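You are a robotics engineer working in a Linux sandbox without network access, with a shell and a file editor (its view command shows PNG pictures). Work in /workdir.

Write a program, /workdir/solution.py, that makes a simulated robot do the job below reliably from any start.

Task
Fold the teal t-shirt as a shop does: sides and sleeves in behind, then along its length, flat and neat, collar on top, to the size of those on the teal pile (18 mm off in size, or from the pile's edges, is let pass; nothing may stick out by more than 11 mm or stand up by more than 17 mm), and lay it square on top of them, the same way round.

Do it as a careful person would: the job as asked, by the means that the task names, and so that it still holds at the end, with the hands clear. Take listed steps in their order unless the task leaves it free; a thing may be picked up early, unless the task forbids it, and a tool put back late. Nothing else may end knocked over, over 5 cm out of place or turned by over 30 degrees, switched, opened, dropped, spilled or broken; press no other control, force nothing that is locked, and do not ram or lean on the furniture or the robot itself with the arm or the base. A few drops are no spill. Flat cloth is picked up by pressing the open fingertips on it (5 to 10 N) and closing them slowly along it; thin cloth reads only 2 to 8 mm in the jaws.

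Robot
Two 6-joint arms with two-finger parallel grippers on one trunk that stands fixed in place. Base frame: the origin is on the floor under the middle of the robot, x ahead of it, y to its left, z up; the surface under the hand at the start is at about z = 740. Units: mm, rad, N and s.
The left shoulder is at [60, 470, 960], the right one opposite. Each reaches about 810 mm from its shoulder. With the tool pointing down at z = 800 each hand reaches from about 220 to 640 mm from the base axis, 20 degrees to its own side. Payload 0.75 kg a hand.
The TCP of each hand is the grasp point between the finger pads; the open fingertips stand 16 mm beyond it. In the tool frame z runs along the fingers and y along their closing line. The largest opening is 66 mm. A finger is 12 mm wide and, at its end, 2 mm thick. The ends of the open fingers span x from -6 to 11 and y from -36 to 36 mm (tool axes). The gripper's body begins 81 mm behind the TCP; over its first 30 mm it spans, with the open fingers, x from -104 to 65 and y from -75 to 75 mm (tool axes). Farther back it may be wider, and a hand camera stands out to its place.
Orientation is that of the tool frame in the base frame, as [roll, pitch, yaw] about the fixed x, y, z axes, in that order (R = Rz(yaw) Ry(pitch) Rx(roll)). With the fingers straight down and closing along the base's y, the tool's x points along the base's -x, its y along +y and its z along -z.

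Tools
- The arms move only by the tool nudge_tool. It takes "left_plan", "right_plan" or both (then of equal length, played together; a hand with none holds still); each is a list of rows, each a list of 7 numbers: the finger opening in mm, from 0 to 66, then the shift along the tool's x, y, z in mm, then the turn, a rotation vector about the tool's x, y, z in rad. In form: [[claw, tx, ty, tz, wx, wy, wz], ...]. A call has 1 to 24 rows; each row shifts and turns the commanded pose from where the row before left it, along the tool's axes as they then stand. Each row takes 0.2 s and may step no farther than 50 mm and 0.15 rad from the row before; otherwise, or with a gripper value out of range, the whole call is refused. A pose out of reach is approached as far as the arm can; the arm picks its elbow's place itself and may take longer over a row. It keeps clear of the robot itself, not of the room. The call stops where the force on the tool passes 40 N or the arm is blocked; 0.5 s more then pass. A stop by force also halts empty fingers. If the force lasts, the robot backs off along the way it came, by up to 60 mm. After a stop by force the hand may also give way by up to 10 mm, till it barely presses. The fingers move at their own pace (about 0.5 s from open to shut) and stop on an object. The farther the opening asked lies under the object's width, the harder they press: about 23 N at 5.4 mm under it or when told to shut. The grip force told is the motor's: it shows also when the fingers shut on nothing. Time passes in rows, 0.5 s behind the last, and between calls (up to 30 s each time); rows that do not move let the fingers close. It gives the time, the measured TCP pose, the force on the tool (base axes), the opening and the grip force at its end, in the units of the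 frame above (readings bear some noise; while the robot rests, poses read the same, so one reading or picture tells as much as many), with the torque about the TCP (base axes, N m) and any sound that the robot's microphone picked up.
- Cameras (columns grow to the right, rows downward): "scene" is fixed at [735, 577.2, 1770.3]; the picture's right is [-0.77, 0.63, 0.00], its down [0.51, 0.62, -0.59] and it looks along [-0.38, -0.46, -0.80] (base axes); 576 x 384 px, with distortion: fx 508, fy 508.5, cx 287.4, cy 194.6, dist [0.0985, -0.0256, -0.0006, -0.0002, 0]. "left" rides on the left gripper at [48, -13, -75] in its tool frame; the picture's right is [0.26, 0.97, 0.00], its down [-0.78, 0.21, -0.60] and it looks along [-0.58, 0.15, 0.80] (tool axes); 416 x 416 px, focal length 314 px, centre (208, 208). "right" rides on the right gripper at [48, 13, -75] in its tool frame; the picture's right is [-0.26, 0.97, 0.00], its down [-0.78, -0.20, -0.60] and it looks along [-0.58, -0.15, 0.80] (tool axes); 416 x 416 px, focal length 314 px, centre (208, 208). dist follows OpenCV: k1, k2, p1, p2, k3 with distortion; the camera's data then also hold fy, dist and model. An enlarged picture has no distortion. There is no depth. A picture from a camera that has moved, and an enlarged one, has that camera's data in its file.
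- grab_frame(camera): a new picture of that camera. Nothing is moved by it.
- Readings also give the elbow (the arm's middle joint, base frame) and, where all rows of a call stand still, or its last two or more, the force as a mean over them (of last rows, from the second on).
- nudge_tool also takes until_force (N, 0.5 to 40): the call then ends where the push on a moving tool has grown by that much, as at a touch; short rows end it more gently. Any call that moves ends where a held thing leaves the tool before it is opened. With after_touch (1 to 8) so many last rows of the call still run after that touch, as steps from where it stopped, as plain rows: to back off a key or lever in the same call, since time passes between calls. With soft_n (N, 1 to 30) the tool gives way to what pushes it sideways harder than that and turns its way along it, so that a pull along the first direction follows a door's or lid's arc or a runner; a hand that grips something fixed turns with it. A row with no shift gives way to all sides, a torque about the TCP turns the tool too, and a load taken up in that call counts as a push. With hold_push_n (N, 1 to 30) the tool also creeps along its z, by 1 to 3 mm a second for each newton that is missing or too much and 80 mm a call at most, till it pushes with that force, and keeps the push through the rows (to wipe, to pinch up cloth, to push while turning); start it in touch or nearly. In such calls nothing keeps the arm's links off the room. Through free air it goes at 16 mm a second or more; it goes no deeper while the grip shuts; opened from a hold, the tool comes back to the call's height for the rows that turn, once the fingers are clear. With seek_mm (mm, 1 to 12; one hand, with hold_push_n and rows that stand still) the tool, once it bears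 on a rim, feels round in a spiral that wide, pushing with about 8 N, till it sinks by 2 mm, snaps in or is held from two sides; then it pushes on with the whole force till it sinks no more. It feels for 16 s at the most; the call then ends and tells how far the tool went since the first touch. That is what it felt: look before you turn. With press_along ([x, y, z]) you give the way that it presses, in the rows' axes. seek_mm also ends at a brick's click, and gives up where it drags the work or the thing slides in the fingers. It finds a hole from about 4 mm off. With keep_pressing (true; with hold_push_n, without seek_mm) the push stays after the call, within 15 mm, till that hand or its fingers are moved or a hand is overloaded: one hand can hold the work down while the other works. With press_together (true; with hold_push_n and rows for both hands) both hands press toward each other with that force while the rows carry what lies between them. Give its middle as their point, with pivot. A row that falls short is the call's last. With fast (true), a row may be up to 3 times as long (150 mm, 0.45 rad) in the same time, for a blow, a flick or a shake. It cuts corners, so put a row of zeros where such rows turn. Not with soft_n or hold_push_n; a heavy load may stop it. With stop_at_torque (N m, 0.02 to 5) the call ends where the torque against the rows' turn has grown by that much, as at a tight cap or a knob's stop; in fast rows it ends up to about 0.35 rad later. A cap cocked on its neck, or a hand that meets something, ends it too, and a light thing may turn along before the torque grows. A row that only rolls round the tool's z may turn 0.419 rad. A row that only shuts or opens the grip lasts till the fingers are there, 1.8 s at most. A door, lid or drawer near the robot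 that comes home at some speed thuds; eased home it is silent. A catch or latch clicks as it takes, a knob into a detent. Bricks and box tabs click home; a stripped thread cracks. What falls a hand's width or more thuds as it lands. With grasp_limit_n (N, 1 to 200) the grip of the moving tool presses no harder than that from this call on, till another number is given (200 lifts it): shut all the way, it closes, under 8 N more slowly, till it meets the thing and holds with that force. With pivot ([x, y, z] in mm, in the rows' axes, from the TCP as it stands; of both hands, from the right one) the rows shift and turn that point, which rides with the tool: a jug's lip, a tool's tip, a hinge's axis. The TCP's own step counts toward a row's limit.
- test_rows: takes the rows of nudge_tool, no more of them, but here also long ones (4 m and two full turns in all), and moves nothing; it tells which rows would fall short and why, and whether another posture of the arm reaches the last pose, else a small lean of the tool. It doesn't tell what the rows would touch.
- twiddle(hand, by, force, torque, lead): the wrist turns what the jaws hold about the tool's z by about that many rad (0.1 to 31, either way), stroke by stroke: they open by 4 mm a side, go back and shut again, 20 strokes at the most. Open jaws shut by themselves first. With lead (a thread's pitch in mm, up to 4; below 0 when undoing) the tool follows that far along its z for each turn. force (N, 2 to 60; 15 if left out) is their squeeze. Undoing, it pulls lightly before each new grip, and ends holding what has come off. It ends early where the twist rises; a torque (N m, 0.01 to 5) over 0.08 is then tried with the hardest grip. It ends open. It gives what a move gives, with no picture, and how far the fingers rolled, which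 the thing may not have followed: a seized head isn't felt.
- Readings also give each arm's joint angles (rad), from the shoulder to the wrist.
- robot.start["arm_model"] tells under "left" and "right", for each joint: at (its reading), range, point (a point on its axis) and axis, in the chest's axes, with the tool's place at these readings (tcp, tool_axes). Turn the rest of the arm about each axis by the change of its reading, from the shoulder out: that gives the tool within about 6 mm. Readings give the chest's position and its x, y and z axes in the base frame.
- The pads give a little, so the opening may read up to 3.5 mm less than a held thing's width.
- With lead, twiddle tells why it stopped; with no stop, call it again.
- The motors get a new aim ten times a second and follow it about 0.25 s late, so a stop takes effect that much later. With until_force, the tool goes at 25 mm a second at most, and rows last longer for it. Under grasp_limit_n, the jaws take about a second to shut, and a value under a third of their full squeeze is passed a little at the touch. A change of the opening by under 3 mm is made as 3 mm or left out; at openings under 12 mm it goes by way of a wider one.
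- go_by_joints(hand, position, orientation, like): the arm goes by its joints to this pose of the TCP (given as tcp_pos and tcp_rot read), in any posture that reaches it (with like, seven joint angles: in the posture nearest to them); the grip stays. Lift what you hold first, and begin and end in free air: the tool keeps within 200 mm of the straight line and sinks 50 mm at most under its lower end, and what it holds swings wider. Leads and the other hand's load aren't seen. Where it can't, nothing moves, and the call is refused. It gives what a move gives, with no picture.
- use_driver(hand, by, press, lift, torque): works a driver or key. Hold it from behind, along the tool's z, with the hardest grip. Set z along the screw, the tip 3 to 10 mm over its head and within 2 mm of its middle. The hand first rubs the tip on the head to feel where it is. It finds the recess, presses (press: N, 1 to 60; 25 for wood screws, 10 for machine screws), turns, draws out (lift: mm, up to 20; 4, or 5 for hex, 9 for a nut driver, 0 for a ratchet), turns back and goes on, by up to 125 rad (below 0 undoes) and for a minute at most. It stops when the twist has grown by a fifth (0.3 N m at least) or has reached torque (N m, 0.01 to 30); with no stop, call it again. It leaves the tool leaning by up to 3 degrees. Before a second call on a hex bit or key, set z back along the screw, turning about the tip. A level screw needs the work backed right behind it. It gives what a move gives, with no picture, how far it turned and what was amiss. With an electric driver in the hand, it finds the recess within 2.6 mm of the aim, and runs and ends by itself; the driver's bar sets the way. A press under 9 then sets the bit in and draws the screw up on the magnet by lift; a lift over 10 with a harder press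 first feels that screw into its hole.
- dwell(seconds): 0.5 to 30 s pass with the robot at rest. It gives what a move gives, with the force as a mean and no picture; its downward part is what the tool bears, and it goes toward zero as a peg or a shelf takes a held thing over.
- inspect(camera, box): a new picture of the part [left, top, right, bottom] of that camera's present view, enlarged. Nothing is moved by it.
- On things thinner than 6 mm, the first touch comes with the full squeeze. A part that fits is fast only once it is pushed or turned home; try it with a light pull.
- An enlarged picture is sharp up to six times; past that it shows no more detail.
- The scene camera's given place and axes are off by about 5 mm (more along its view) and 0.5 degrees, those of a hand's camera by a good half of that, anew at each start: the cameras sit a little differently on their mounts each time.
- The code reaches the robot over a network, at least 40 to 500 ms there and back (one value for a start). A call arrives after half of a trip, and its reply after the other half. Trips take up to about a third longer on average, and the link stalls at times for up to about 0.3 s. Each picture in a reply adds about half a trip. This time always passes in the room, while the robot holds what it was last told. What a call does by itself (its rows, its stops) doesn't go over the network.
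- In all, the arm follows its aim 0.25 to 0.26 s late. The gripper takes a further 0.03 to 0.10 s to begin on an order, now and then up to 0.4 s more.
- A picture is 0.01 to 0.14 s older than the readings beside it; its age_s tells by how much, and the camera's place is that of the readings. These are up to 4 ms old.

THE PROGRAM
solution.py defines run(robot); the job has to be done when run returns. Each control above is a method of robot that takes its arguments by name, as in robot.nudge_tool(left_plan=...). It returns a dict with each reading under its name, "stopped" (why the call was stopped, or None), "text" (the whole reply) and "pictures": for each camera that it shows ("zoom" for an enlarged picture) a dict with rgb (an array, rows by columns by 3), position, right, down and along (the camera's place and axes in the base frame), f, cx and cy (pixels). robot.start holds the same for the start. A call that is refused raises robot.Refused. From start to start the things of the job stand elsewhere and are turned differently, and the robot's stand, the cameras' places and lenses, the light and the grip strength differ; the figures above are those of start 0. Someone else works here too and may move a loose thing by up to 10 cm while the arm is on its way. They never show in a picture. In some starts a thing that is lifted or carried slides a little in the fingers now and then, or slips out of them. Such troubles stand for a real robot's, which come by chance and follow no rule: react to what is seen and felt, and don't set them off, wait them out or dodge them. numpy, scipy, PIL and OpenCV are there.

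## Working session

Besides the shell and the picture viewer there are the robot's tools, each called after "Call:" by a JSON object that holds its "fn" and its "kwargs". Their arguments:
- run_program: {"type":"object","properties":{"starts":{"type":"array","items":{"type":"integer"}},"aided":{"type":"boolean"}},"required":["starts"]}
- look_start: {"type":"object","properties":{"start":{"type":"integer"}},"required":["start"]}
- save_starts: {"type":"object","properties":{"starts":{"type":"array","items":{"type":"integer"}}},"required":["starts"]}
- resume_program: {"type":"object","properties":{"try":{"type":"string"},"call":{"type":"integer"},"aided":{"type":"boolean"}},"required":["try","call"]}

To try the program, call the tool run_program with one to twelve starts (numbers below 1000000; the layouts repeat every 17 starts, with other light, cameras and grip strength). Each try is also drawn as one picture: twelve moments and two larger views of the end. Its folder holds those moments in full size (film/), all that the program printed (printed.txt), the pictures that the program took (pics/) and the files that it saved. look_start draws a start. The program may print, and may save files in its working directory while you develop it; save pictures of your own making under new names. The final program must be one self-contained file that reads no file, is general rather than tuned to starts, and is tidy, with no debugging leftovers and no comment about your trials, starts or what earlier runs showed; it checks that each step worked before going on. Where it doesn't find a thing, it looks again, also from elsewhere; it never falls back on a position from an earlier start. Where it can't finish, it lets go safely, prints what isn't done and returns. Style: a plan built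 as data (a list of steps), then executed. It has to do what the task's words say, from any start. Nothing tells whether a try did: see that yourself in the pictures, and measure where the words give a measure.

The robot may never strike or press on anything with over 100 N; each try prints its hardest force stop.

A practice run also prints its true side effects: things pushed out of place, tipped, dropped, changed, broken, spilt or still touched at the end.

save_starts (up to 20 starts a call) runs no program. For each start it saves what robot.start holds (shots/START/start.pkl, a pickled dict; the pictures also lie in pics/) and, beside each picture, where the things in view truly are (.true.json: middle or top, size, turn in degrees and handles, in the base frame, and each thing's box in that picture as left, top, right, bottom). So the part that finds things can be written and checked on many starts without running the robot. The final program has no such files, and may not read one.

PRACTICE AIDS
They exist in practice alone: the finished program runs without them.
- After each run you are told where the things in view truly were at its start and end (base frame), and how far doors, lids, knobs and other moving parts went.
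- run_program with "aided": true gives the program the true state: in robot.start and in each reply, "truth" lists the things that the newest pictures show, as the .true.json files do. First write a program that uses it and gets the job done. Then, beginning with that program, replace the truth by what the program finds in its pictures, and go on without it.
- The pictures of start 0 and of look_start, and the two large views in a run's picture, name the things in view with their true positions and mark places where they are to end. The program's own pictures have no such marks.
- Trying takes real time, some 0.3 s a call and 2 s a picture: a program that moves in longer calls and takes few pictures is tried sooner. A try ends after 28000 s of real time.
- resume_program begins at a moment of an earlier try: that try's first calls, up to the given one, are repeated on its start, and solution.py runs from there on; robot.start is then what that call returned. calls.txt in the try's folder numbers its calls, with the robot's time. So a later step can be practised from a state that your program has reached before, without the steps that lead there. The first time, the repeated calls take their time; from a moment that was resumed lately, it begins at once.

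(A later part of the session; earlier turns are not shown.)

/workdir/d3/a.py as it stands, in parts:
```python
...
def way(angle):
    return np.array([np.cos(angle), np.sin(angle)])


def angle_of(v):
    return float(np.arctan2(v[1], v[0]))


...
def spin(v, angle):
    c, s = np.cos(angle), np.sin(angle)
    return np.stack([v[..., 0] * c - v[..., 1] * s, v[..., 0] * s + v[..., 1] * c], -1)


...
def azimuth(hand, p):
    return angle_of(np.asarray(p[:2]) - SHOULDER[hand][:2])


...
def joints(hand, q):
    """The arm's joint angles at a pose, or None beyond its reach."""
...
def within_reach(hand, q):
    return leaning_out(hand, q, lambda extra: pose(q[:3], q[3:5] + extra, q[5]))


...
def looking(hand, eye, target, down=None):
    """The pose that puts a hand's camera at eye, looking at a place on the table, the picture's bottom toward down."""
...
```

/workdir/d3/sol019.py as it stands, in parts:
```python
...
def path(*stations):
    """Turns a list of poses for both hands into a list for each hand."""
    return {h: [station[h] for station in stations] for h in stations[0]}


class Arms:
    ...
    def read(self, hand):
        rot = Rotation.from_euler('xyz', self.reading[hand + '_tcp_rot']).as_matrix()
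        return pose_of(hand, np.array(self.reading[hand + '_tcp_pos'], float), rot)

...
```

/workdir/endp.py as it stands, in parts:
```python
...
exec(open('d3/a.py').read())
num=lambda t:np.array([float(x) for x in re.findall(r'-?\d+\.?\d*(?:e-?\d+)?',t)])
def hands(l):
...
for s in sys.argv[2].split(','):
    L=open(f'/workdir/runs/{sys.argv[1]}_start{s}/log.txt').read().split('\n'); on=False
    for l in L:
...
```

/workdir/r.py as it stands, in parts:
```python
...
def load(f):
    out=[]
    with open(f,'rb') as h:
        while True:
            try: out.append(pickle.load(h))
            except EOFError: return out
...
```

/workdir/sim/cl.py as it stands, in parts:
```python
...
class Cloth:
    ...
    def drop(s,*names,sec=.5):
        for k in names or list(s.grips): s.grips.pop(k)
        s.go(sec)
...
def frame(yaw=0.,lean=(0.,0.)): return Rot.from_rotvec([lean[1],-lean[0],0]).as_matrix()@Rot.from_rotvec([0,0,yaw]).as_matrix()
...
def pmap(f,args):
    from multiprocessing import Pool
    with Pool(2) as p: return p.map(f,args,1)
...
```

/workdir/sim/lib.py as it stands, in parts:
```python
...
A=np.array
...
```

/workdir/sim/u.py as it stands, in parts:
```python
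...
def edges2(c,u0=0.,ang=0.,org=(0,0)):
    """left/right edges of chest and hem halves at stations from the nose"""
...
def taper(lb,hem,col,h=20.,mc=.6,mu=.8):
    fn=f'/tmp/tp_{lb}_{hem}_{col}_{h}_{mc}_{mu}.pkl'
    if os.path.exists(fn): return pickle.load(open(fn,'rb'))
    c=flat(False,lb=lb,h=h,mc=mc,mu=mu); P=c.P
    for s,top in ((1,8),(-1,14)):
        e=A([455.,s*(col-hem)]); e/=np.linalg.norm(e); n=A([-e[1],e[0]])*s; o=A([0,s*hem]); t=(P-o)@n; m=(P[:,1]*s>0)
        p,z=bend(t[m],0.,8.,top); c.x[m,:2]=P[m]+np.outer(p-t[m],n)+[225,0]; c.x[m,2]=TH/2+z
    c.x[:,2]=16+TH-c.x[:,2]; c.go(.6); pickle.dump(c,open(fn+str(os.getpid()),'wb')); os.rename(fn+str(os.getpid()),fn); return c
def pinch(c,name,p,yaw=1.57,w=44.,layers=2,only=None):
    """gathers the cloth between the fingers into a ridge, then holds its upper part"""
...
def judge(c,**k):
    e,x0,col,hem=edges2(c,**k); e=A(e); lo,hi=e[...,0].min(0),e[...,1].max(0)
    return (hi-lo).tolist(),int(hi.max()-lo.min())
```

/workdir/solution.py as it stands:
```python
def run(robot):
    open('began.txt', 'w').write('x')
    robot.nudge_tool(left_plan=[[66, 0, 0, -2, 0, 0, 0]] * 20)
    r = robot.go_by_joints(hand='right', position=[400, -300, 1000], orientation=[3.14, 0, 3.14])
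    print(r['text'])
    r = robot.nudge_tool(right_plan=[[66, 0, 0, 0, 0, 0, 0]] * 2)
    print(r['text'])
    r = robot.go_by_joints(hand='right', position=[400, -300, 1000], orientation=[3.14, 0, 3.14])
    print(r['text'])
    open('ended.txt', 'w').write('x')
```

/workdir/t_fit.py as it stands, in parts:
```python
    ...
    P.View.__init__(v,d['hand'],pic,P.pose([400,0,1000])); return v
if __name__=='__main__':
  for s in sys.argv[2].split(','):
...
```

```bash
cd /workdir/sim; cat > u8.py <<'E'
from u import *
import sys
def job(k):
    (hem,col,y,hang,top),lb,h,seed=k; r=np.random.default_rng(seed)
    c=taper(lb,hem,col,h); X=225+234; e=r.normal(0,2.5,(2,2)); P={n:A([X,s*y])+e[i] for i,(n,s) in enumerate(S.items())}
    for n in S: pinch(c,n,P[n],1.57,46.)
    c.go(.3); Q=lambda x,z,f=0,l=0:{n:(A([P[n][0]-X+x,P[n][1],z]),frame(1.57,(l,-S[n]*max(.7-f,0)))) for n in S}
    c.path([Q(X+24,60,9),Q(X+84,170,9),Q(X+120,260,9),Q(X+120,top+9,0)]); c.go(1.5); E=X+120-hang
    c.path([Q(E+dx*hang/236,z,f,.3*dx/210) for dx,z,f in ((210,203*top/252,.1),(151,138*top/252,.2),(85,74,.3),(38,38,.3),(0,18,.3))],150); c.go(.3); c.drop()
    e=A(edges2(c)[0]); out=max((e[0,:,0]-e[1,:,0]).max(),(e[1,:,1]-e[0,:,1]).max())
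    return 'U%d n%d c%d h%d o%d z%d'%(judge(c)[1],judge(c)[0][0],np.ptp(e[0,2]),np.ptp(e[1,2]),out,c.x[:,2].max())
if __name__=='__main__':
    M=[(13,20.,1),(16,20.,2),(14,17.,3),(17,17.,4)]
    for v in eval(sys.argv[1]):
        print(v,' | '.join(pmap(job,[(v,*m) for m in M])),flush=True)
E
time timeout 570 python3 u8.py "[(102,100,58,236,252),(92,100,58,236,252),(92,94,58,236,252),(86,100,56,236,252),(96,96,66,236,252),(96,96,54,236,252)]"
```

```text
(102, 100, 58, 236, 252) U209 n202 c207 h185 o1 z34 | U223 n203 c223 h145 o-4 z40 | U216 n203 c213 h148 o-3 z36 | U234 n201 c234 h162 o-5 z24
(92, 100, 58, 236, 252) U217 n195 c203 h164 o1 z41 | U249 n207 c249 h176 o-1 z28 | U225 n199 c225 h187 o-8 z27 | U260 n201 c260 h187 o-7 z27
(92, 94, 58, 236, 252) U216 n183 c216 h168 o9 z53 | U216 n196 c216 h164 o-3 z31 | U220 n192 c219 h171 o-7 z36 | U236 n201 c236 h173 o-4 z24
(86, 100, 56, 236, 252) U228 n198 c228 h164 o-2 z40 | U248 n200 c248 h151 o-10 z36 | U227 n198 c227 h148 o-6 z29 | U251 n201 c251 h161 o-5 z23
(96, 96, 66, 236, 252) U243 n200 c243 h204 o2 z38 | U241 n191 c236 h205 o15 z42 | U243 n199 c243 h190 o-3 z29 | U253 n201 c253 h173 o-2 z27
(96, 96, 54, 236, 252) U221 n204 c206 h192 o5 z37 | U227 n202 c227 h148 o4 z36 | U208 n198 c208 h149 o-6 z31 | U243 n197 c243 h176 o-6 z25
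real	1m11.623s
user	2m5.930s
sys	0m0.711s
```

```bash
cd /workdir; cat > neck.py <<'E'
import sys,re,numpy as np,ast
exec(open('d3/a.py').read())
num=lambda t:np.array([float(x) for x in re.findall(r'-?\d+\.?\d*(?:e-?\d+)?',t)])
for s in sys.argv[2].split(','):
    L=open(f'/workdir/runs/{sys.argv[1]}_start{s}/log.txt').read().split('\n'); o=s
    for l in L:
        if l.startswith('layout'): V=ast.literal_eval(l[l.index('{'):]); o+=f" {V['halves']} {V['short']:2d} {V['lean1']:5}"
        if 'TRUTH' in l: t=ast.literal_eval(l[l.index('{'):])
        if l[:2] in('M5','F0','F1'):
            v=num(l[2:]); f=lambda P:spin(np.array(P)[...,:2]-v[:2],-angle_of(v[2:4])).round().astype(int)[...,1].tolist()
            o+=f" | {l[:2]} neck {f(t['neck']):4d} emb {v[-1]:4.0f} hem {f(t['own_corners'][:2])}".ljust(42)
    print(o)
E
python3 neck.py 019 17,18,19,21,22,23,24,26,28,30,32,33
```

```text
17 (104, 99)  3   0.0 | M5 neck   -2 emb    2 hem [180, -158]   | F0 neck  -99 emb  -96 hem [-283, -62]   | F1 neck  -16 emb   -5 hem [-38, 38]    
18 (107, 102)  3   0.0 | M5 neck   14 emb    4 hem [176, -176]   | F0 neck -109 emb -102 hem [-267, -78]   | F1 neck  -27 emb  -11 hem [-46, 24]    
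19 (103, 103)  3   0.0 | M5 neck  -14 emb    1 hem [176, -179]   | F0 neck  -87 emb  -92 hem [-261, -84]   | F1 neck    0 emb   -2 hem [-50, 18]    
21 (104, 99)  3 -0.15 | M5 neck    1 emb    5 hem [169, -168]   | F0 neck -115 emb -108 hem [-271, -73]   | F1 neck  -31 emb  -19 hem [-37, 21]    
22 (107, 102)  3 -0.15 | M5 neck    6 emb    4 hem [187, -151]   | F0 neck  -99 emb  -97 hem [-274, -60]   | F1 neck   -9 emb   -9 hem [-34, 41]    
23 (103, 103)  3 -0.15 | M5 neck    5 emb    2 hem [175, -177]   | F0 neck  -95 emb  -97 hem [-256, -74]   | F1 neck  -10 emb   -7 hem [-38, 21]    
24 (104, 99) -3   0.0 | M5 neck    2 emb   -0 hem [175, -174]   | F0 neck -103 emb  -98 hem [-268, -75]   | F1 neck  -21 emb   -7 hem [-45, 26]    
26 (107, 102) -3   0.0 | M5 neck   -2 emb    1 hem [178, -166]   | F0 neck  -93 emb  -98 hem [-279, -70]   | F1 neck  -13 emb   -7 hem [-38, 36]    
28 (103, 103) -3   0.0 | M5 neck   -5 emb    2 hem [179, -162]   | F0 neck -101 emb  -99 hem [-271, -71]   | F1 neck  -12 emb   -7 hem [-41, 20]    
30 (104, 99) -3 -0.15 | M5 neck    2 emb    2 hem [177, -167]   | F0 neck  -92 emb  -98 hem [-267, -68]   | F1 neck   -8 emb   -9 hem [-30, 39]    
32 (107, 102) -3 -0.15 | M5 neck    0 emb    4 hem [171, -170]   | F0 neck  -98 emb -101 hem [-271, -62]   | F1 neck  -18 emb  -10 hem [-41, 37]    
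33 (103, 103) -3 -0.15 | M5 neck   -1 emb    3 hem [174, -177]   | F0 neck  -95 emb  -96 hem [-271, -66]   | F1 neck  -10 emb   -6 hem [-43, 38]    
```

```bash
cd /workdir; cat > gp.py <<'E'
import sys,re,ast
for s in sys.argv[2].split(','):
    try: L=open(f'/workdir/runs/{sys.argv[1]}_start{s}/log.txt').read().split('\n')
    except: continue
    on=False; o=s
    for l in L:
        if l.startswith('layout'): V=ast.literal_eval(l[l.index('{'):]); o+=f" {[V.get(k) for k in sys.argv[3].split(',')]} "
        if l.startswith('STEP fold'): on=True
        if l.startswith(('TILT','STEP slide')) and on: on=False; o+=' ||'
        if on and 'pinch miss' in l: o+=f" {l.split()[2][0]}:{l.split()[-1]}"
        if on and l.startswith('PAIR'): o+=' ->'; on=2
        if on==2 and l.startswith(' t '): o+=' '+'/'.join(re.findall(r'gap ([\d.]+)',l))
    print(o)
E
python3 gp.py 019 17,18,19,21,22,23,24,26,28,30,32,33 half,loff;  ls runs | tail -50 | tr '\n' ' '; python3 gp.py 018 0,1,2,3,4,5,6,7,8,9,10,11,12,13,14,15,16 lw,lpush,half,inset; grep -h "gripper_force\|grip" runs/019_start32/calls.txt | head -3; tail -30 runs/019_start32/calls.txt | cut -c1-200
```

```text
17 [48, 0.25]  l:5.5 r:4.2 r:7.6 -> 4.8/6.7 4.4/6.5 4.4/6.5 ||
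18 [58, 0.25]  l:8.2 r:4.1 r:6.9 -> 7.9/6.8 7.3/6.3 7.3/6.3 ||
19 [48, 0.1]  l:7.1 r:6.9 -> 6.1/6.7 3.6/6.3 3.6/6.3 ||
21 [58, 0.1]  l:4.8 r:8.5 -> 4.6/7.8 4.4/4.6 4.4/4.6 ||
22 [48, 0.25]  l:7.1 r:8.2 -> 3.7/7.8 3.7/7.1 3.7/7.1 ||
23 [58, 0.25]  l:7.2 r:8.5 -> 3.8/8.1 3.6/7.5 3.6/7.5 ||
24 [48, 0.1]  l:7.4 r:7.2 -> 6.5/7.0 4.2/6.5 4.2/6.5 ||
26 [58, 0.1]  l:8.0 r:6.6 -> 4.5/6.6 4.2/6.3 4.5/6.3 ||
28 [48, 0.25]  l:6.7 r:6.1 -> 3.5/4.6 3.5/4.1 3.5/4.1 ||
30 [58, 0.25]  l:7.8 r:7.8 -> 4.7/7.0 4.3/6.6 4.3/6.6 ||
32 [48, 0.1]  l:5.9 r:4.4 r:8.9 -> 3.3/7.8 3.3/5.2 3.3/5.2 ||
33 [58, 0.1]  l:7.7 r:7.3 -> 4.2/6.9 4.0/6.2 4.0/6.2 ||
017_start0 017_start1 017_start13 017_start15 017_start16 017_start2 017_start3 017_start4 017_start6 017_start7 017_start8 017_start9 018_start0 018_start1 018_start11 018_start13 018_start15 018_start16 018_start2 018_start4 018_start5 018_start6 018_start7 018_start9 019_start17 019_start18 019_start19 019_start21 019_start22 019_start23 019_start24 019_start26 019_start28 019_start30 019_start32 019_start33 020_start0 021_start1 tw_start0 tw_start1 tw_start11 tw_start13 tw_start15 tw_start16 tw_start2 tw_start3 tw_start4 tw_start6 tw_start7 tw_start9 0 [48.0, 9.0, None, 46] 
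1 [48.0, 9.0, None, 38]  l:4.0 r:5.0 l:4.3 l:7.1 -> 4.0/5.0 4.0/4.7 4.0/4.7 || l:4.3 r:1.2 l:4.0 r:0.0 l:3.1 r:0.0
2 [48.0, 9.0, None, 54] 
4 [48.0, 9.0, None, 46]  l:7.4 r:4.9 -> 4.1/4.0 3.7/3.8 3.7/3.8 ||
5 [56.0, 9.0, None, 38]  || l:6.2 r:5.0 -> 6.0/5.0 5.5/4.8 5.5/4.8 ||
6 [56.0, 9.0, None, 54]  l:6.2 r:5.0 -> 5.5/5.0 5.2/4.7 5.2/4.7 || l:5.8 r:4.2 r:4.1 r:4.8 -> 5.0/4.7 5.0/4.6 5.0/4.6 ||
7 [56.0, 9.0, None, 46]  || l:4.6 r:7.5 l:5.2 -> 4.9/7.0 4.6/6.4 4.6/6.4 ||
9 [56.0, 9.0, None, 38]  l:5.9 r:2.9 r:0.0 r:2.9 -> 5.9/2.9 5.5/2.9 5.5/2.9 ||
11 [48.0, 9.0, None, 54]  || l:4.3 r:7.3 l:7.6 -> 6.9/6.3 6.9/4.0 6.9/4.0 ||
13 [48.0, 9.0, None, 46]  l:7.7 r:6.2 -> 7.3/3.8 6.6/3.7 6.6/3.7 || l:4.8 r:0.0 r:0.0 r:0.0
15 [48.0, 9.0, None, 38]  || l:2.7 r:2.9 l:4.2 r:7.1 l:6.7 -> 2.7/4.3 2.7/4.1 2.7/4.1 ||
16 [48.0, 9.0, None, 54]  l:8.4 r:3.4 r:7.2 -> 4.4/3.4 4.2/3.2 4.2/3.2 || l:6.8 r:8.0 -> 6.4/2.8 6.4/2.6 6.4/2.6 ||
146 311.4 s nudge_tool
147 312.9 s nudge_tool
148 317.5 s nudge_tool
149 321.9 s nudge_tool
150 322.0 s grab_frame
151 322.5 s grab_frame
152 322.9 s inspect
153 327.2 s nudge_tool
154 328.0 s nudge_tool
155 330.1 s nudge_tool
156 331.9 s nudge_tool
157 333.7 s nudge_tool
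158 335.6 s nudge_tool
159 336.4 s nudge_tool
160 337.8 s nudge_tool
161 341.6 s nudge_tool
162 341.7 s grab_frame
163 342.2 s grab_frame
164 348.2 s nudge_tool
165 350.0 s nudge_tool
166 350.8 s nudge_tool
167 352.9 s nudge_tool
168 353.7 s nudge_tool
169 355.1 s nudge_tool
170 360.3 s nudge_tool
171 360.4 s grab_frame
172 361.0 s grab_frame
173 366.6 s nudge_tool
174 368.3 s nudge_tool
175 368.4 s grab_frame
```

```bash
cd /workdir; grep -h -B2 -A1 "NOTE" runs/019_start*/log.txt | sed -e 's/  */ /g; s/\. / /g; s/\.\]/]/g; s/\[ /[/g; s/, / /g; s/hand out of reach approached as far as the arm can//' | cut -c1-200 | grep -v "TRUTH\|SLAB" | head -70; sed -n 1,200p sim/twin.py | cut -c1-220
```

```text
TILT 0.05
 t 364.1 SHORT | l [474 -195 992] [0.71 -1.23 -1.4 ] err [12 2 -16] F [0.9 -0.7 -2.6] gap 3.7 | r [491 -322 997] [0.02 1.29 1.72] err [2 -1 -5] F [3.2 0.3 -0.3] gap 6.8
 NOTE left : row 3 (row 3: the arm is stretched; short by 11.0 mm and 0.105 rad)
 t 364.9 SHORT | l [472 -196 992] [0.71 -1.22 -1.41] err [16 2 -6] F [2.6 -1.3 -3.5] gap 3.7 | r [485 -325 988] [0.11 1.22 1.72] err [3 -3 -3] F [2.8 0.1 -0.8] gap 6.8
 NOTE left : row 1 (row 1: the arm is stretched; short by 10.0 mm and 0.087 rad)
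 t 367.1 | l [324 -237 860] [0.2 -0.98 -1.47] err [15 -10 19] F [-3.4 4.2 0.9] gap 3.7 | r [341 -345 837] [-0.06 0.84 1.73] err [6 -1 6] F [1.6 0.4 1.3] gap 6.8
--
 t 403.8 SHORT | r [370 -673 1185] [0.77 -0.55 -3.53] err [-9 -4 2] F [-2.3 0.4 -1.7] gap 65.6
 NOTE right : row 1 (row 1: joint 6 at its end (1 is at the shoulder); short by 8.0 mm and 0.017 rad)
 view 44 right
--
TILT -0.1
 t 305.1 SHORT | l [460 -203 985] [0.73 -1.22 -1.4 ] err [1 -4 -24] F [-0.4 -3.7 -3.7] gap 4.2 | r [484 -329 995] [-0.02 1.37 1.74] err [4 -2 -15] F [3.5 0.0 -0.7] gap 6.3
 NOTE left : row 3 (row 3: the arm is stretched; short by 6.0 mm and 0.052 rad)
 t 306.5 SHORT | l [436 -207 958] [0.68 -1.09 -1.41] err [16 1 -4] F [0.5 -5.7 -1.9] gap 4.2 | r [444 -336 946] [0.04 1.16 1.75] err [4 -2 -12] F [2.9 -0.2 -1.2] gap 6.3
 NOTE left : row 3 (row 3: joint 6 at its end (1 is at the shoulder); short by 25.0 mm and 0.087 rad)
 t 307.5 SHORT | l [428 -209 951] [0.67 -1.08 -1.4 ] err [24 3 11] F [0.8 -6.2 -1.8] gap 4.2 | r [428 -339 924] [0.02 1.1 1.75] err [4 -2 -13] F [2.6 0.9 -1.4] gap 6.3
 NOTE left : row 1 (row 1: joint 6 at its end (1 is at the shoulder); short by 17.0 mm and 0.07 rad)
TROUBLE fold the shirt along its length onto the pile a hand fell short of its aim
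--
TILT 0.1
 t 303.5 SHORT | l [492 -183 994] [0.73 -1.24 -1.41] err [3 -3 -19] F [1.2 -2.4 -4.5] gap 3.5 | r [509 -306 995] [-0.01 1.3 1.73] err [1 8 -18] F [3.0 1.6 -0.7] gap 4.1
 NOTE left : row 3 (row 3: the arm is stretched; short by 11.0 mm and 0.087 rad)
 t 304.7 SHORT | l [489 -185 992] [0.72 -1.23 -1.42] err [6 -4 -11] F [1.7 -3.2 -4.4] gap 3.5 | r [503 -309 985] [0.1 1.22 1.73] err [2 8 -17] F [3.9 1.9 -0.8] gap 4.1
 NOTE left : row 1 (row 1: the arm is stretched; short by 10.0 mm and 0.105 rad)
 t 307.0 | l [334 -231 855] [0.26 -0.93 -1.46] err [11 -17 11] F [-2.4 5.6 0.9] gap 3.5 | r [342 -336 831] [-0.03 0.81 1.73] err [5 9 -12] F [1.3 -0.2 -2.0] gap 4.1
 t 308.1 SHORT | l [291 -232 808] [0.25 -0.92 -1.46] err [-5 -18 -13] F [3.6 -4.1 1.8] gap 3.5 | r [302 -342 812] [-0.03 0.8 1.74] err [-14 7 -20] F [3.6 1.5 -0.1] gap 4.1
 t 308.9 SHORT | l [290 -232 806] [0.27 -0.94 -1.44] err [9 -9 8] F [4.6 -4.6 6.4] gap 3.5 | r [291 -345 807] [0 0.79 1.73] err [-5 8 -14] F [5.8 1.4 7.3] gap 4.3
 NOTE left : row 1 (row 1: the arm would meet the robot's body; short by 12.0 mm and 0.0 rad)
 t 309.8 | l [279 -228 806] [0.27 -0.93 -1.44] err [8 -8 4] F [4.3 -4.9 3.8] gap 3.5 | r [291 -345 807] [-0.01 0.79 1.73] err [-15 8 -16] F [0.8 2.0 8.0] gap 4.1
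--
 t 335.8 SHORT | r [412 -359 903] [-0 -0.33 -1.7 ] err [7 0 -11] F [1.1 0.8 -0.6] gap 66.1
 t 339.2 SHORT | r [413 -488 1149] [0.82 -0.17 -2.9 ] err [-41 1 -18] F [0.0 0.4 -1.7] gap 66.1
 NOTE right : row 14 (row 14: joint 6 at its end (1 is at the shoulder); short by 9.0 mm and 0.07 rad)
 t 340.1 SHORT | r [415 -499 1165] [0.87 -0.15 -2.99] err [-42 0 -19] F [-0.7 0.4 -1.0] gap 66.1
--
 t 341.8 | r [408 -499 1173] [0.88 -0.15 -3 ] err [8 2 -9] F [-0.4 -0.3 -0.7] gap 66.1
 NOTE right : row 1 (row 1: joint 6 at its end (1 is at the shoulder); short by 17.0 mm and 0.017 rad)
 view 40 right
"""mock robot with the surrogate cloth, rendered cameras and clearance checks"""
import sys,os; sys.path[:0]=['/workdir','/workdir/sim']
from cl import *
import solution as P, pickle
np.set_printoptions(suppress=True,precision=2,linewidth=200)
Z=np.array([0,0,740.]); FL=np.diag([-1.,1,-1])
def parts(h,gap):
    s=-1 if h=='left' else 1; g=gap/2
    d=dict(tips=[(x,y*(g+3),16) for x in(-6,11) for y in(-1,1)],fing=[(x*k,y*(g+3+19*k),16-76*k) for x in(-15,15) for y in(-1,1) for k in (.25,.5,1)],rail=[(x,y*max(55,g+42),z) for x in(-20,20) for y in(-1,0,1) for z in(
      brk=[(x,y*35,z) for x in (-104,-60) for y in(-1,0,1) for z in(-81,-111)],cam=[(x,13*s+y*22,z) for x,z in((65,-70),(75,-100),(40,-65)) for y in(-1,1)],wrist=[(x*35,y*35,z) for x in(-1,1) for y in(-1,1) for z in(-150
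    return np.vstack(list(d.values())).astype(float),sum([[k]*len(v) for k,v in d.items()],[])
class Twin:
    class Refused(Exception): pass
    def __init__(s,cloth,pile,seed=0):
        s.start=pickle.load(open('/workdir/shots/0/start.pkl','rb')); s.c=cloth; s.pile=np.array(pile,float); s.t=0; s.seen=set(); s.j={}; s.out=[]; s.rng=np.random.default_rng(seed)
        s.p={h:(np.array(s.start[h+'_tcp_pos'],float),Rot.from_euler('xyz',s.start[h+'_tcp_rot']).as_matrix()) for h in P.HANDS}; s.g={'left':66,'right':66}; s.floor={h:0 for h in P.HANDS}
    def say(s,key,*a):
        key=(key,int(s.t/6))
        if key not in s.seen: s.seen.add(key); s.out.append(' '.join(map(str,('  t',round(s.t),*key[0],*a))))
    def real(s,h):
        p,R=s.p[h]; low=(p+16*R[:,2])[2]-740; return p+[0,0,max(0,2-low)],R
    def reading(s):
        r={'time_s':round(s.t,1),'stopped':None,'text':'','pictures':{}}
        for h in s.p:
            p,R=s.real(h); r[h+'_tcp_pos']=list(p); r[h+'_tcp_rot']=list(Rot.from_matrix(R).as_euler('xyz')); r[h+'_ft_force']=[0,0,0]; r[h+'_finger_gap']=max((2.7 if len(s.c.grips[h]['idx'])<5 else 6.5) if h in s.c.grip
        return r
    def tip(s,h): p,R=s.real(h); return p+16*R[:,2]-Z,R@FL
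    def check(s):
        pts={}
        for h in s.p:
            p,R=s.real(h); q=P.pose_of(h,p,R); j=P.joints(h,q); L,names=parts(h,s.g[h]); X=pts[h]=p+L@R.T
            if j is None or j[2]<0.3 or j[1]>1.2217 or abs(j[5])>3.05 or j[4]>2.19 or abs(j[3])>3.05: s.say(('UNREACH',h),q.round(2),None if j is None else j.round(2))
            elif h in s.j and np.abs(j-s.j[h]).max()>0.5: s.say(('JUMP',h),q.round(2),s.j[h].round(2),j.round(2))
            if j is not None: s.j[h]=j
            d=np.hypot(np.maximum(X[:,0]-170,0),np.maximum(X[:,2]-830,0))
            if d.min()<12: s.say(('BEAM',h,names[d.argmin()]),round(d.min()),q.round(2))
            k=16+X[16:,2].argmin()
            if X[k,2]<750: s.say(('TABLE',h,names[k]),round(X[k,2]),q.round(2))
            loc=P.spin(X[:,:2]-s.pile[:2],-s.pile[2]); ins=(np.abs(loc)<[125,110]).all(1)&(X[:,2]<785)
            if ins.any() and not s.pushing: s.say(('PILE',h,names[np.flatnonzero(ins)[0]]),q.round(2))
        D=np.linalg.norm(pts['left'][:,None]-pts['right'],axis=2)
        if D.min()<35: i,k=np.unravel_index(D.argmin(),D.shape); s.say(('HANDS',names[i],names[k]),round(D.min()))
    pushing=False
    def nudge_tool(s,left_plan=None,right_plan=None,**kw):
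        plans={h:p for h,p in (('left',left_plan),('right',right_plan)) if p is not None}; n=len(next(iter(plans.values()))); c=s.c; w0=dict(s.g); assert 1<=n<=24
        for k in range(n):
            for h,pl in plans.items():
                r=pl[k]; assert len(pl)==n and np.linalg.norm(r[1:4])<=50 and np.linalg.norm(r[4:])<=0.15 and 0<=r[0]<=66,r
                p,R=s.p[h]; s.p[h]=(p+R@r[1:4],R@Rot.from_rotvec(r[4:]).as_matrix()); s.g[h]=r[0]
                if r[0]>14 and h in c.grips: c.drop(h,sec=.3)
            s.t+=.2; s.check()
            if c.grips and 'hold_push_n' not in kw: c.go(.2,**{h:s.tip(h) for h in c.grips})
        if 'hold_push_n' in kw:
            s.t+=5
            for h in plans:
                p,R=s.tip(h); e=s.rng.normal(0,s.noise,2)
                try: c.grab(h,p[:2]+e,R,w0[h],1 if w0[h]<46 else 2); c.grips[h]['p']=np.array([*p[:2],c.grips[h]['p'][2]])
                except Exception as e: s.say(('EMPTY',h),p)
            c.go(.3)
        elif c.grips or s.had: c.go(.4)
        s.had=bool(c.grips); s.t+=.7; return s.reading()
    had=False; noise=0.
    def render(s,eye,C,f,size):
        im=np.full((size[1],size[0],3),(150,105,70),'u1'); x=s.c.x+Z; T=s.c.T
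        def px(X): d=(X-eye)@C; return np.round((d[:,:2]/np.maximum(d[:,2:],5)*f+np.array(size)/2-.5)*16).astype('i4')
        B=s.pile[:2]+P.spin(np.array([[1,1],[1,-1],[-1,-1],[-1,1]])*[119.,105],s.pile[2]); V=np.array([[*b,z] for z in (750,776) for b in B])
        if (((V-eye)@C)[:,2]>50).all(): cv2.fillConvexPoly(im,cv2.convexHull(px(V)),(70,135,110),cv2.LINE_AA,4)
        N=np.cross(x[T[:,1]]-x[T[:,0]],x[T[:,2]]-x[T[:,0]]); N/=np.linalg.norm(N,axis=1)[:,None]; U=px(x); M=x[T].mean(1); near=((M-eye)*N).sum(1)
        for k in np.argsort(M[:,2]):
            cv2.fillConvexPoly(im,U[T[k]],tuple(float(v) for v in (np.array([80,150,120.]) if near[k]<0 else np.array([85,140,118.]))*(.5+.55*abs(N[k]@[.3,.3,.9]))),cv2.LINE_8,4)
            if np.linalg.norm(s.c.P[T[k]].mean(0)-[310,0])<42 and near[k]<0: cv2.fillConvexPoly(im,U[T[k]],(240,230,170),cv2.LINE_8,4)
        return im
    def truth(s): return [dict(name='teal t-shirt',centre=[0,0,0],own_corners=[list(s.c.pt(p)+Z) for p in ((0,175),(0,-175),(358,-272),(358,272))],neck=list(s.c.pt((465,0))+Z),top_z=round(s.c.x[:,2].max()+740))]
    def inspect(s,camera,box):
        s.c.snap('',35,215,size=300,scale=.55); return {'pictures':{'zoom':{'rgb':s.c.frames[-1][...,::-1]}},'truth':s.truth()}
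    def grab_frame(s,camera):
        if camera=='scene': return {'truth':s.truth(),'pictures':{'scene':{'rgb':np.zeros((384,576,3),'u1')}}}
        p,R=s.real(camera); c,A=P.CAMERA[camera]; u,_,v=np.linalg.svd(A); C=R@u@v; s.t+=.3
        return {'pictures':{camera:dict(rgb=s.render(p+R@c,C,314.5,(416,416)),position=p+R@c,right=C[:,0],down=C[:,1],along=C[:,2],f=314.5,cx=208,cy=208)}}
HOME={2:(415,-638,-.42),0:(518,-534,-.14),1:(455,-520,.55),3:(415,-638,-.42),4:(391,-682,.52),5:(423,-674,-.23),6:(375,-698,.3),7:(401,-412,-.25),9:(509,-528,-.1),11:(449,-387,-.42),13:(455,-571,-.35),15:(532,-600,.5),16
```

```bash
cd /workdir; cat > /tmp/t.py <<'E'
exec(open('d3/a.py').read())
np.set_printoptions(suppress=True,precision=2,linewidth=200)
for off in (-.5,-.3,0,.15,.35,.5):
  print('off',off)
  for xy in ((388,-245),(400,-412),(375,-698),(532,-600),(518,-534),(449,-387)):
    xy=np.array(xy,float); ahead=azimuth('right',xy)+off
    q=looking('right',[*xy,1270.],xy+135*way(ahead),ahead+np.pi); w=within_reach('right',q)
    print('   ',xy,q,joints('right',w),(w-q)[3:5])
for q in ([494,-170,1034,.6,-1.21,-1.3],[502,-186,1015,.72,-1.48,-1.41],[492,-183,994,.73,-1.24,-1.41]): print(joints('left',np.array(q,float)))
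E
python3 /tmp/t.py; cat sim/w2.py | cut -c1-250; grep -n "'left'\|range" -m3 /dev/null; python3 -c "
import pickle;s=pickle.load(open('/workdir/shots/0/start.pkl','rb'));print([j['range'] for j in s['arm_model']['left']['joints']] if 'joints' in s['arm_model']['left'] else s['arm_model']['left'])"
```

```text
off -0.5
    [ 388. -245.] [ 414.89 -241.92 1184.18    0.89    0.09    3.5 ] [ 0.81 -0.21  1.64 -0.62  1.06 -2.56] [0. 0.]
    [ 400. -412.] [ 425.71 -420.47 1184.18    0.84   -0.29    3.07] [ 0.43 -0.38  1.78 -0.65  1.1  -2.53] [0. 0.]
    [ 375. -698.] [ 386.94 -722.29 1184.18    0.38   -0.8     2.27] [-0.41 -0.24  1.66 -0.63  1.06 -2.56] [0. 0.]
    [ 532. -600.] [ 551.69 -618.57 1184.18    0.64   -0.62    2.63] [-0.11  0.09  1.29 -0.58  1.07 -2.64] [0. 0.]
    [ 518. -534.] [ 539.93 -549.86 1184.18    0.71   -0.53    2.76] [ 0.04  0.    1.4  -0.59  1.05 -2.61] [0. 0.]
    [ 449. -387.] [ 475.04 -394.4  1184.18    0.85   -0.26    3.11] [ 0.42 -0.21  1.64 -0.62  1.06 -2.56] [0. 0.]
off -0.3
    [ 388. -245.] [ 413.74 -236.64 1184.18    0.85    0.26    3.7 ] [ 0.74 -0.26  1.68 -0.43  0.92 -2.84] [0. 0.]
    [ 400. -412.] [ 426.88 -415.2  1184.18    0.88   -0.12    3.27] [ 0.34 -0.43  1.82 -0.45  0.96 -2.82] [0. 0.]
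    [ 375. -698.] [ 391.53 -719.43 1184.18    0.53   -0.71    2.47] [-0.48 -0.29  1.71 -0.43  0.93 -2.84] [0. 0.]
    [ 532. -600.] [ 554.99 -614.29 1184.18    0.75   -0.48    2.83] [-0.16  0.05  1.35 -0.39  0.94 -2.9 ] [0. 0.]
    [ 518. -534.] [ 542.65 -545.19 1184.18    0.81   -0.38    2.96] [-0.03 -0.05  1.46 -0.4   0.92 -2.88] [0. 0.]
    [ 449. -387.] [ 475.99 -389.08 1184.18    0.89   -0.08    3.31] [ 0.35 -0.26  1.68 -0.43  0.92 -2.84] [0. 0.]
off 0
    [ 388. -245.] [ 410.12 -229.41 1184.18    0.74    0.5    -2.28] [ 0.6  -0.28  1.7  -0.    0.83  2.89] [0. 0.]
    [ 400. -412.] [ 426.62 -407.11 1184.18    0.88    0.15   -2.72] [ 0.17 -0.46  1.84 -0.    0.86  2.89] [0. 0.]
    [ 375. -698.] [ 397.13 -713.59 1184.18    0.72   -0.52   -3.51] [-0.62 -0.31  1.73 -0.    0.83  2.89] [0. 0.]
    [ 532. -600.] [ 558.19 -606.86 1184.18    0.86   -0.24   -3.15] [-0.27  0.02  1.38 -0.    0.85  2.89] [0. 0.]
    [ 518. -534.] [ 544.85 -537.41 1184.18    0.88   -0.12   -3.02] [-0.14 -0.07  1.49 -0.    0.83  2.89] [0. 0.]
    [ 449. -387.] [ 475.4  -381.02 1184.18    0.87    0.19   -2.67] [ 0.21 -0.28  1.7  -0.    0.83  2.89] [0. 0.]
off 0.15
    [ 388. -245.] [ 407.55 -226.27 1184.18    0.65    0.61   -2.13] [ 0.53 -0.28  1.7   0.23  0.85  2.6 ] [0. 0.]
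    [ 400. -412.] [ 425.59 -403.19 1184.18    0.85    0.28   -2.57] [ 0.08 -0.45  1.84  0.24  0.89  2.58] [0. 0.]
    [ 375. -698.] [ 399.21 -710.11 1184.18    0.79   -0.41   -3.36] [-0.7  -0.31  1.72  0.23  0.86  2.59] [0. 0.]
    [ 532. -600.] [ 558.92 -602.87 1184.18    0.88   -0.11   -3.  ] [-0.32  0.03  1.37  0.2   0.87  2.62] [0. 0.]
    [ 518. -534.] [ 545.06 -533.35 1184.18    0.89    0.01   -2.87] [-0.19 -0.07  1.48  0.21  0.86  2.61] [0. 0.]
    [ 449. -387.] [ 474.21 -377.14 1184.18    0.83    0.31   -2.52] [ 0.14 -0.28  1.7   0.23  0.85  2.6 ] [0. 0.]
off 0.35
    [ 388. -245.] [ 403.44 -222.76 1184.18    0.52    0.73   -1.93] [ 0.45 -0.25  1.67  0.48  0.95  2.26] [0. 0.]
    [ 400. -412.] [ 423.33 -398.28 1184.18    0.77    0.44   -2.37] [-0.02 -0.42  1.82  0.5   0.99  2.23] [0. 0.]
    [ 375. -698.] [ 401.13 -705.06 1184.18    0.86   -0.24   -3.16] [-0.79 -0.28  1.7   0.48  0.96  2.25] [0. 0.]
    [ 532. -600.] [ 558.95 -597.46 1184.18    0.89    0.07   -2.8 ] [-0.39  0.06  1.34  0.44  0.96  2.31] [0. 0.]
    [ 518. -534.] [ 544.39 -527.99 1184.18    0.87    0.19   -2.67] [-0.27 -0.04  1.45  0.45  0.95  2.29] [0. 0.]
    [ 449. -387.] [ 471.75 -372.33 1184.18    0.76    0.47   -2.32] [ 0.05 -0.25  1.67  0.48  0.95  2.26] [0. 0.]
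off 0.5
    [ 388. -245.] [ 399.94 -220.71 1184.18    0.4     0.79   -1.78] [ 0.39 -0.21  1.64  0.62  1.06  2.05] [0. 0.]
    [ 400. -412.] [ 421.02 -394.94 1184.18    0.7     0.55   -2.22] [-0.09 -0.38  1.79  0.64  1.1   2.02] [0. 0.]
    [ 375. -698.] [ 401.89 -701.07 1184.18    0.88   -0.11   -3.01] [-0.84 -0.24  1.66  0.63  1.06  2.04] [0. 0.]
    [ 532. -600.] [ 558.27 -593.46 1184.18    0.87    0.2    -2.65] [-0.43  0.09  1.29  0.58  1.06  2.12] [0. 0.]
    [ 518. -534.] [ 543.2  -524.11 1184.18    0.83    0.31   -2.52] [-0.31 -0.    1.41  0.59  1.05  2.1 ] [0. 0.]
    [ 449. -387.] [ 469.3  -369.09 1184.18    0.68    0.58   -2.17] [-0.   -0.21  1.64  0.62  1.06  2.05] [0. 0.]
[-0.93  0.97  0.62 -0.7   0.27  0.91]
[-0.93  1.13  0.56 -2.36  0.27  2.66]
[-0.97  1.03  0.68 -1.68  0.07  2.06]
from twin import *
import traceback
def job(n):
    L=P.ORDER[n]; d=f'/workdir/runs/tw_start{L}'; os.system(f'rm -rf {d}; mkdir -p {d}'); os.chdir(d)
    P.V.update(P.variant(n)); P.COUNT.clear()
    c=Cloth(lb=13); c.x[:,0]+=290; r=Twin(c,HOME[L]); r.start['truth']=[]; j=P.Job(r); j.pile=r.pile.copy(); P.log('layout',L,P.V)
    def pushed(arms,push):
        r.pushing=True; c.box=None; old=r.pile.copy(); PUSH(arms,push); r.pile=push.places[-1,0]+r.rng.normal(0,1,3)*[5,5,.03]; r.pushing=False
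        if j.on_pile: c.x[:,:2]=r.pile[:2]+P.spin(c.x[:,:2]-old[:2],r.pile[2]-old[2])
        if r.pile[1]>-320: c.box=(np.array([*r.pile[:2],0]),np.array([122,107,41.]),12,r.pile[2])
    P.push_pile=pushed
    try:
        j.overview(name='m4')
        for name,step in P.PLAN[4:]: P.log('STEP',name); step(j); r.out.append(f'{step.__name__} {r.t:.0f}')
    except Exception as e: r.out.append(traceback.format_exc()[-700:])
    print(n,L,'\n'.join(r.out),flush=True)
PUSH=P.push_pile
pmap(job,[int(v) for v in sys.argv[1].split(',')])
{'at': [0.42778, 0.02845, 0.0, 1.65248, -0.00087, 1.48213, 0.42464], 'range': [[-3.05433, 3.05433], [-1.81514, 1.22173], [0.0, 0.0], [0.03491, 3.10669], [-3.05433, 3.05433], [-1.8326, 2.19911], [-3.05433, 3.05433]], 'point': [[60.0, 470.0, -48.0], [60.0, 470.0, 0.0], [60.0, 470.0, 0.0], [121.9, 441.8, 298.2], [302.8, 359.3, 276.2], [393.2, 318.0, 265.2], [391.2, 319.1, 160.5]], 'axis': [[0.0, 0.0, -1.0], [0.4149, 0.9099, 0.0], [0.0, 0.0, 0.0], [0.4149, 0.9099, 0.0], [-0.9044, 0.4124, 0.1099], [0.415, 0.9098, 0.0009], [0.0192, -0.0097, 0.9998]], 'slides': [False, False, False, False, False, False, False], 'tcp': [389.5, 320.0, 65.5], 'tool_axes': [[-0.9998, 0.0025, 0.0184], [0.0026, 1.0, 0.0096], [-0.0184, 0.0097, -0.9998]]}
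```

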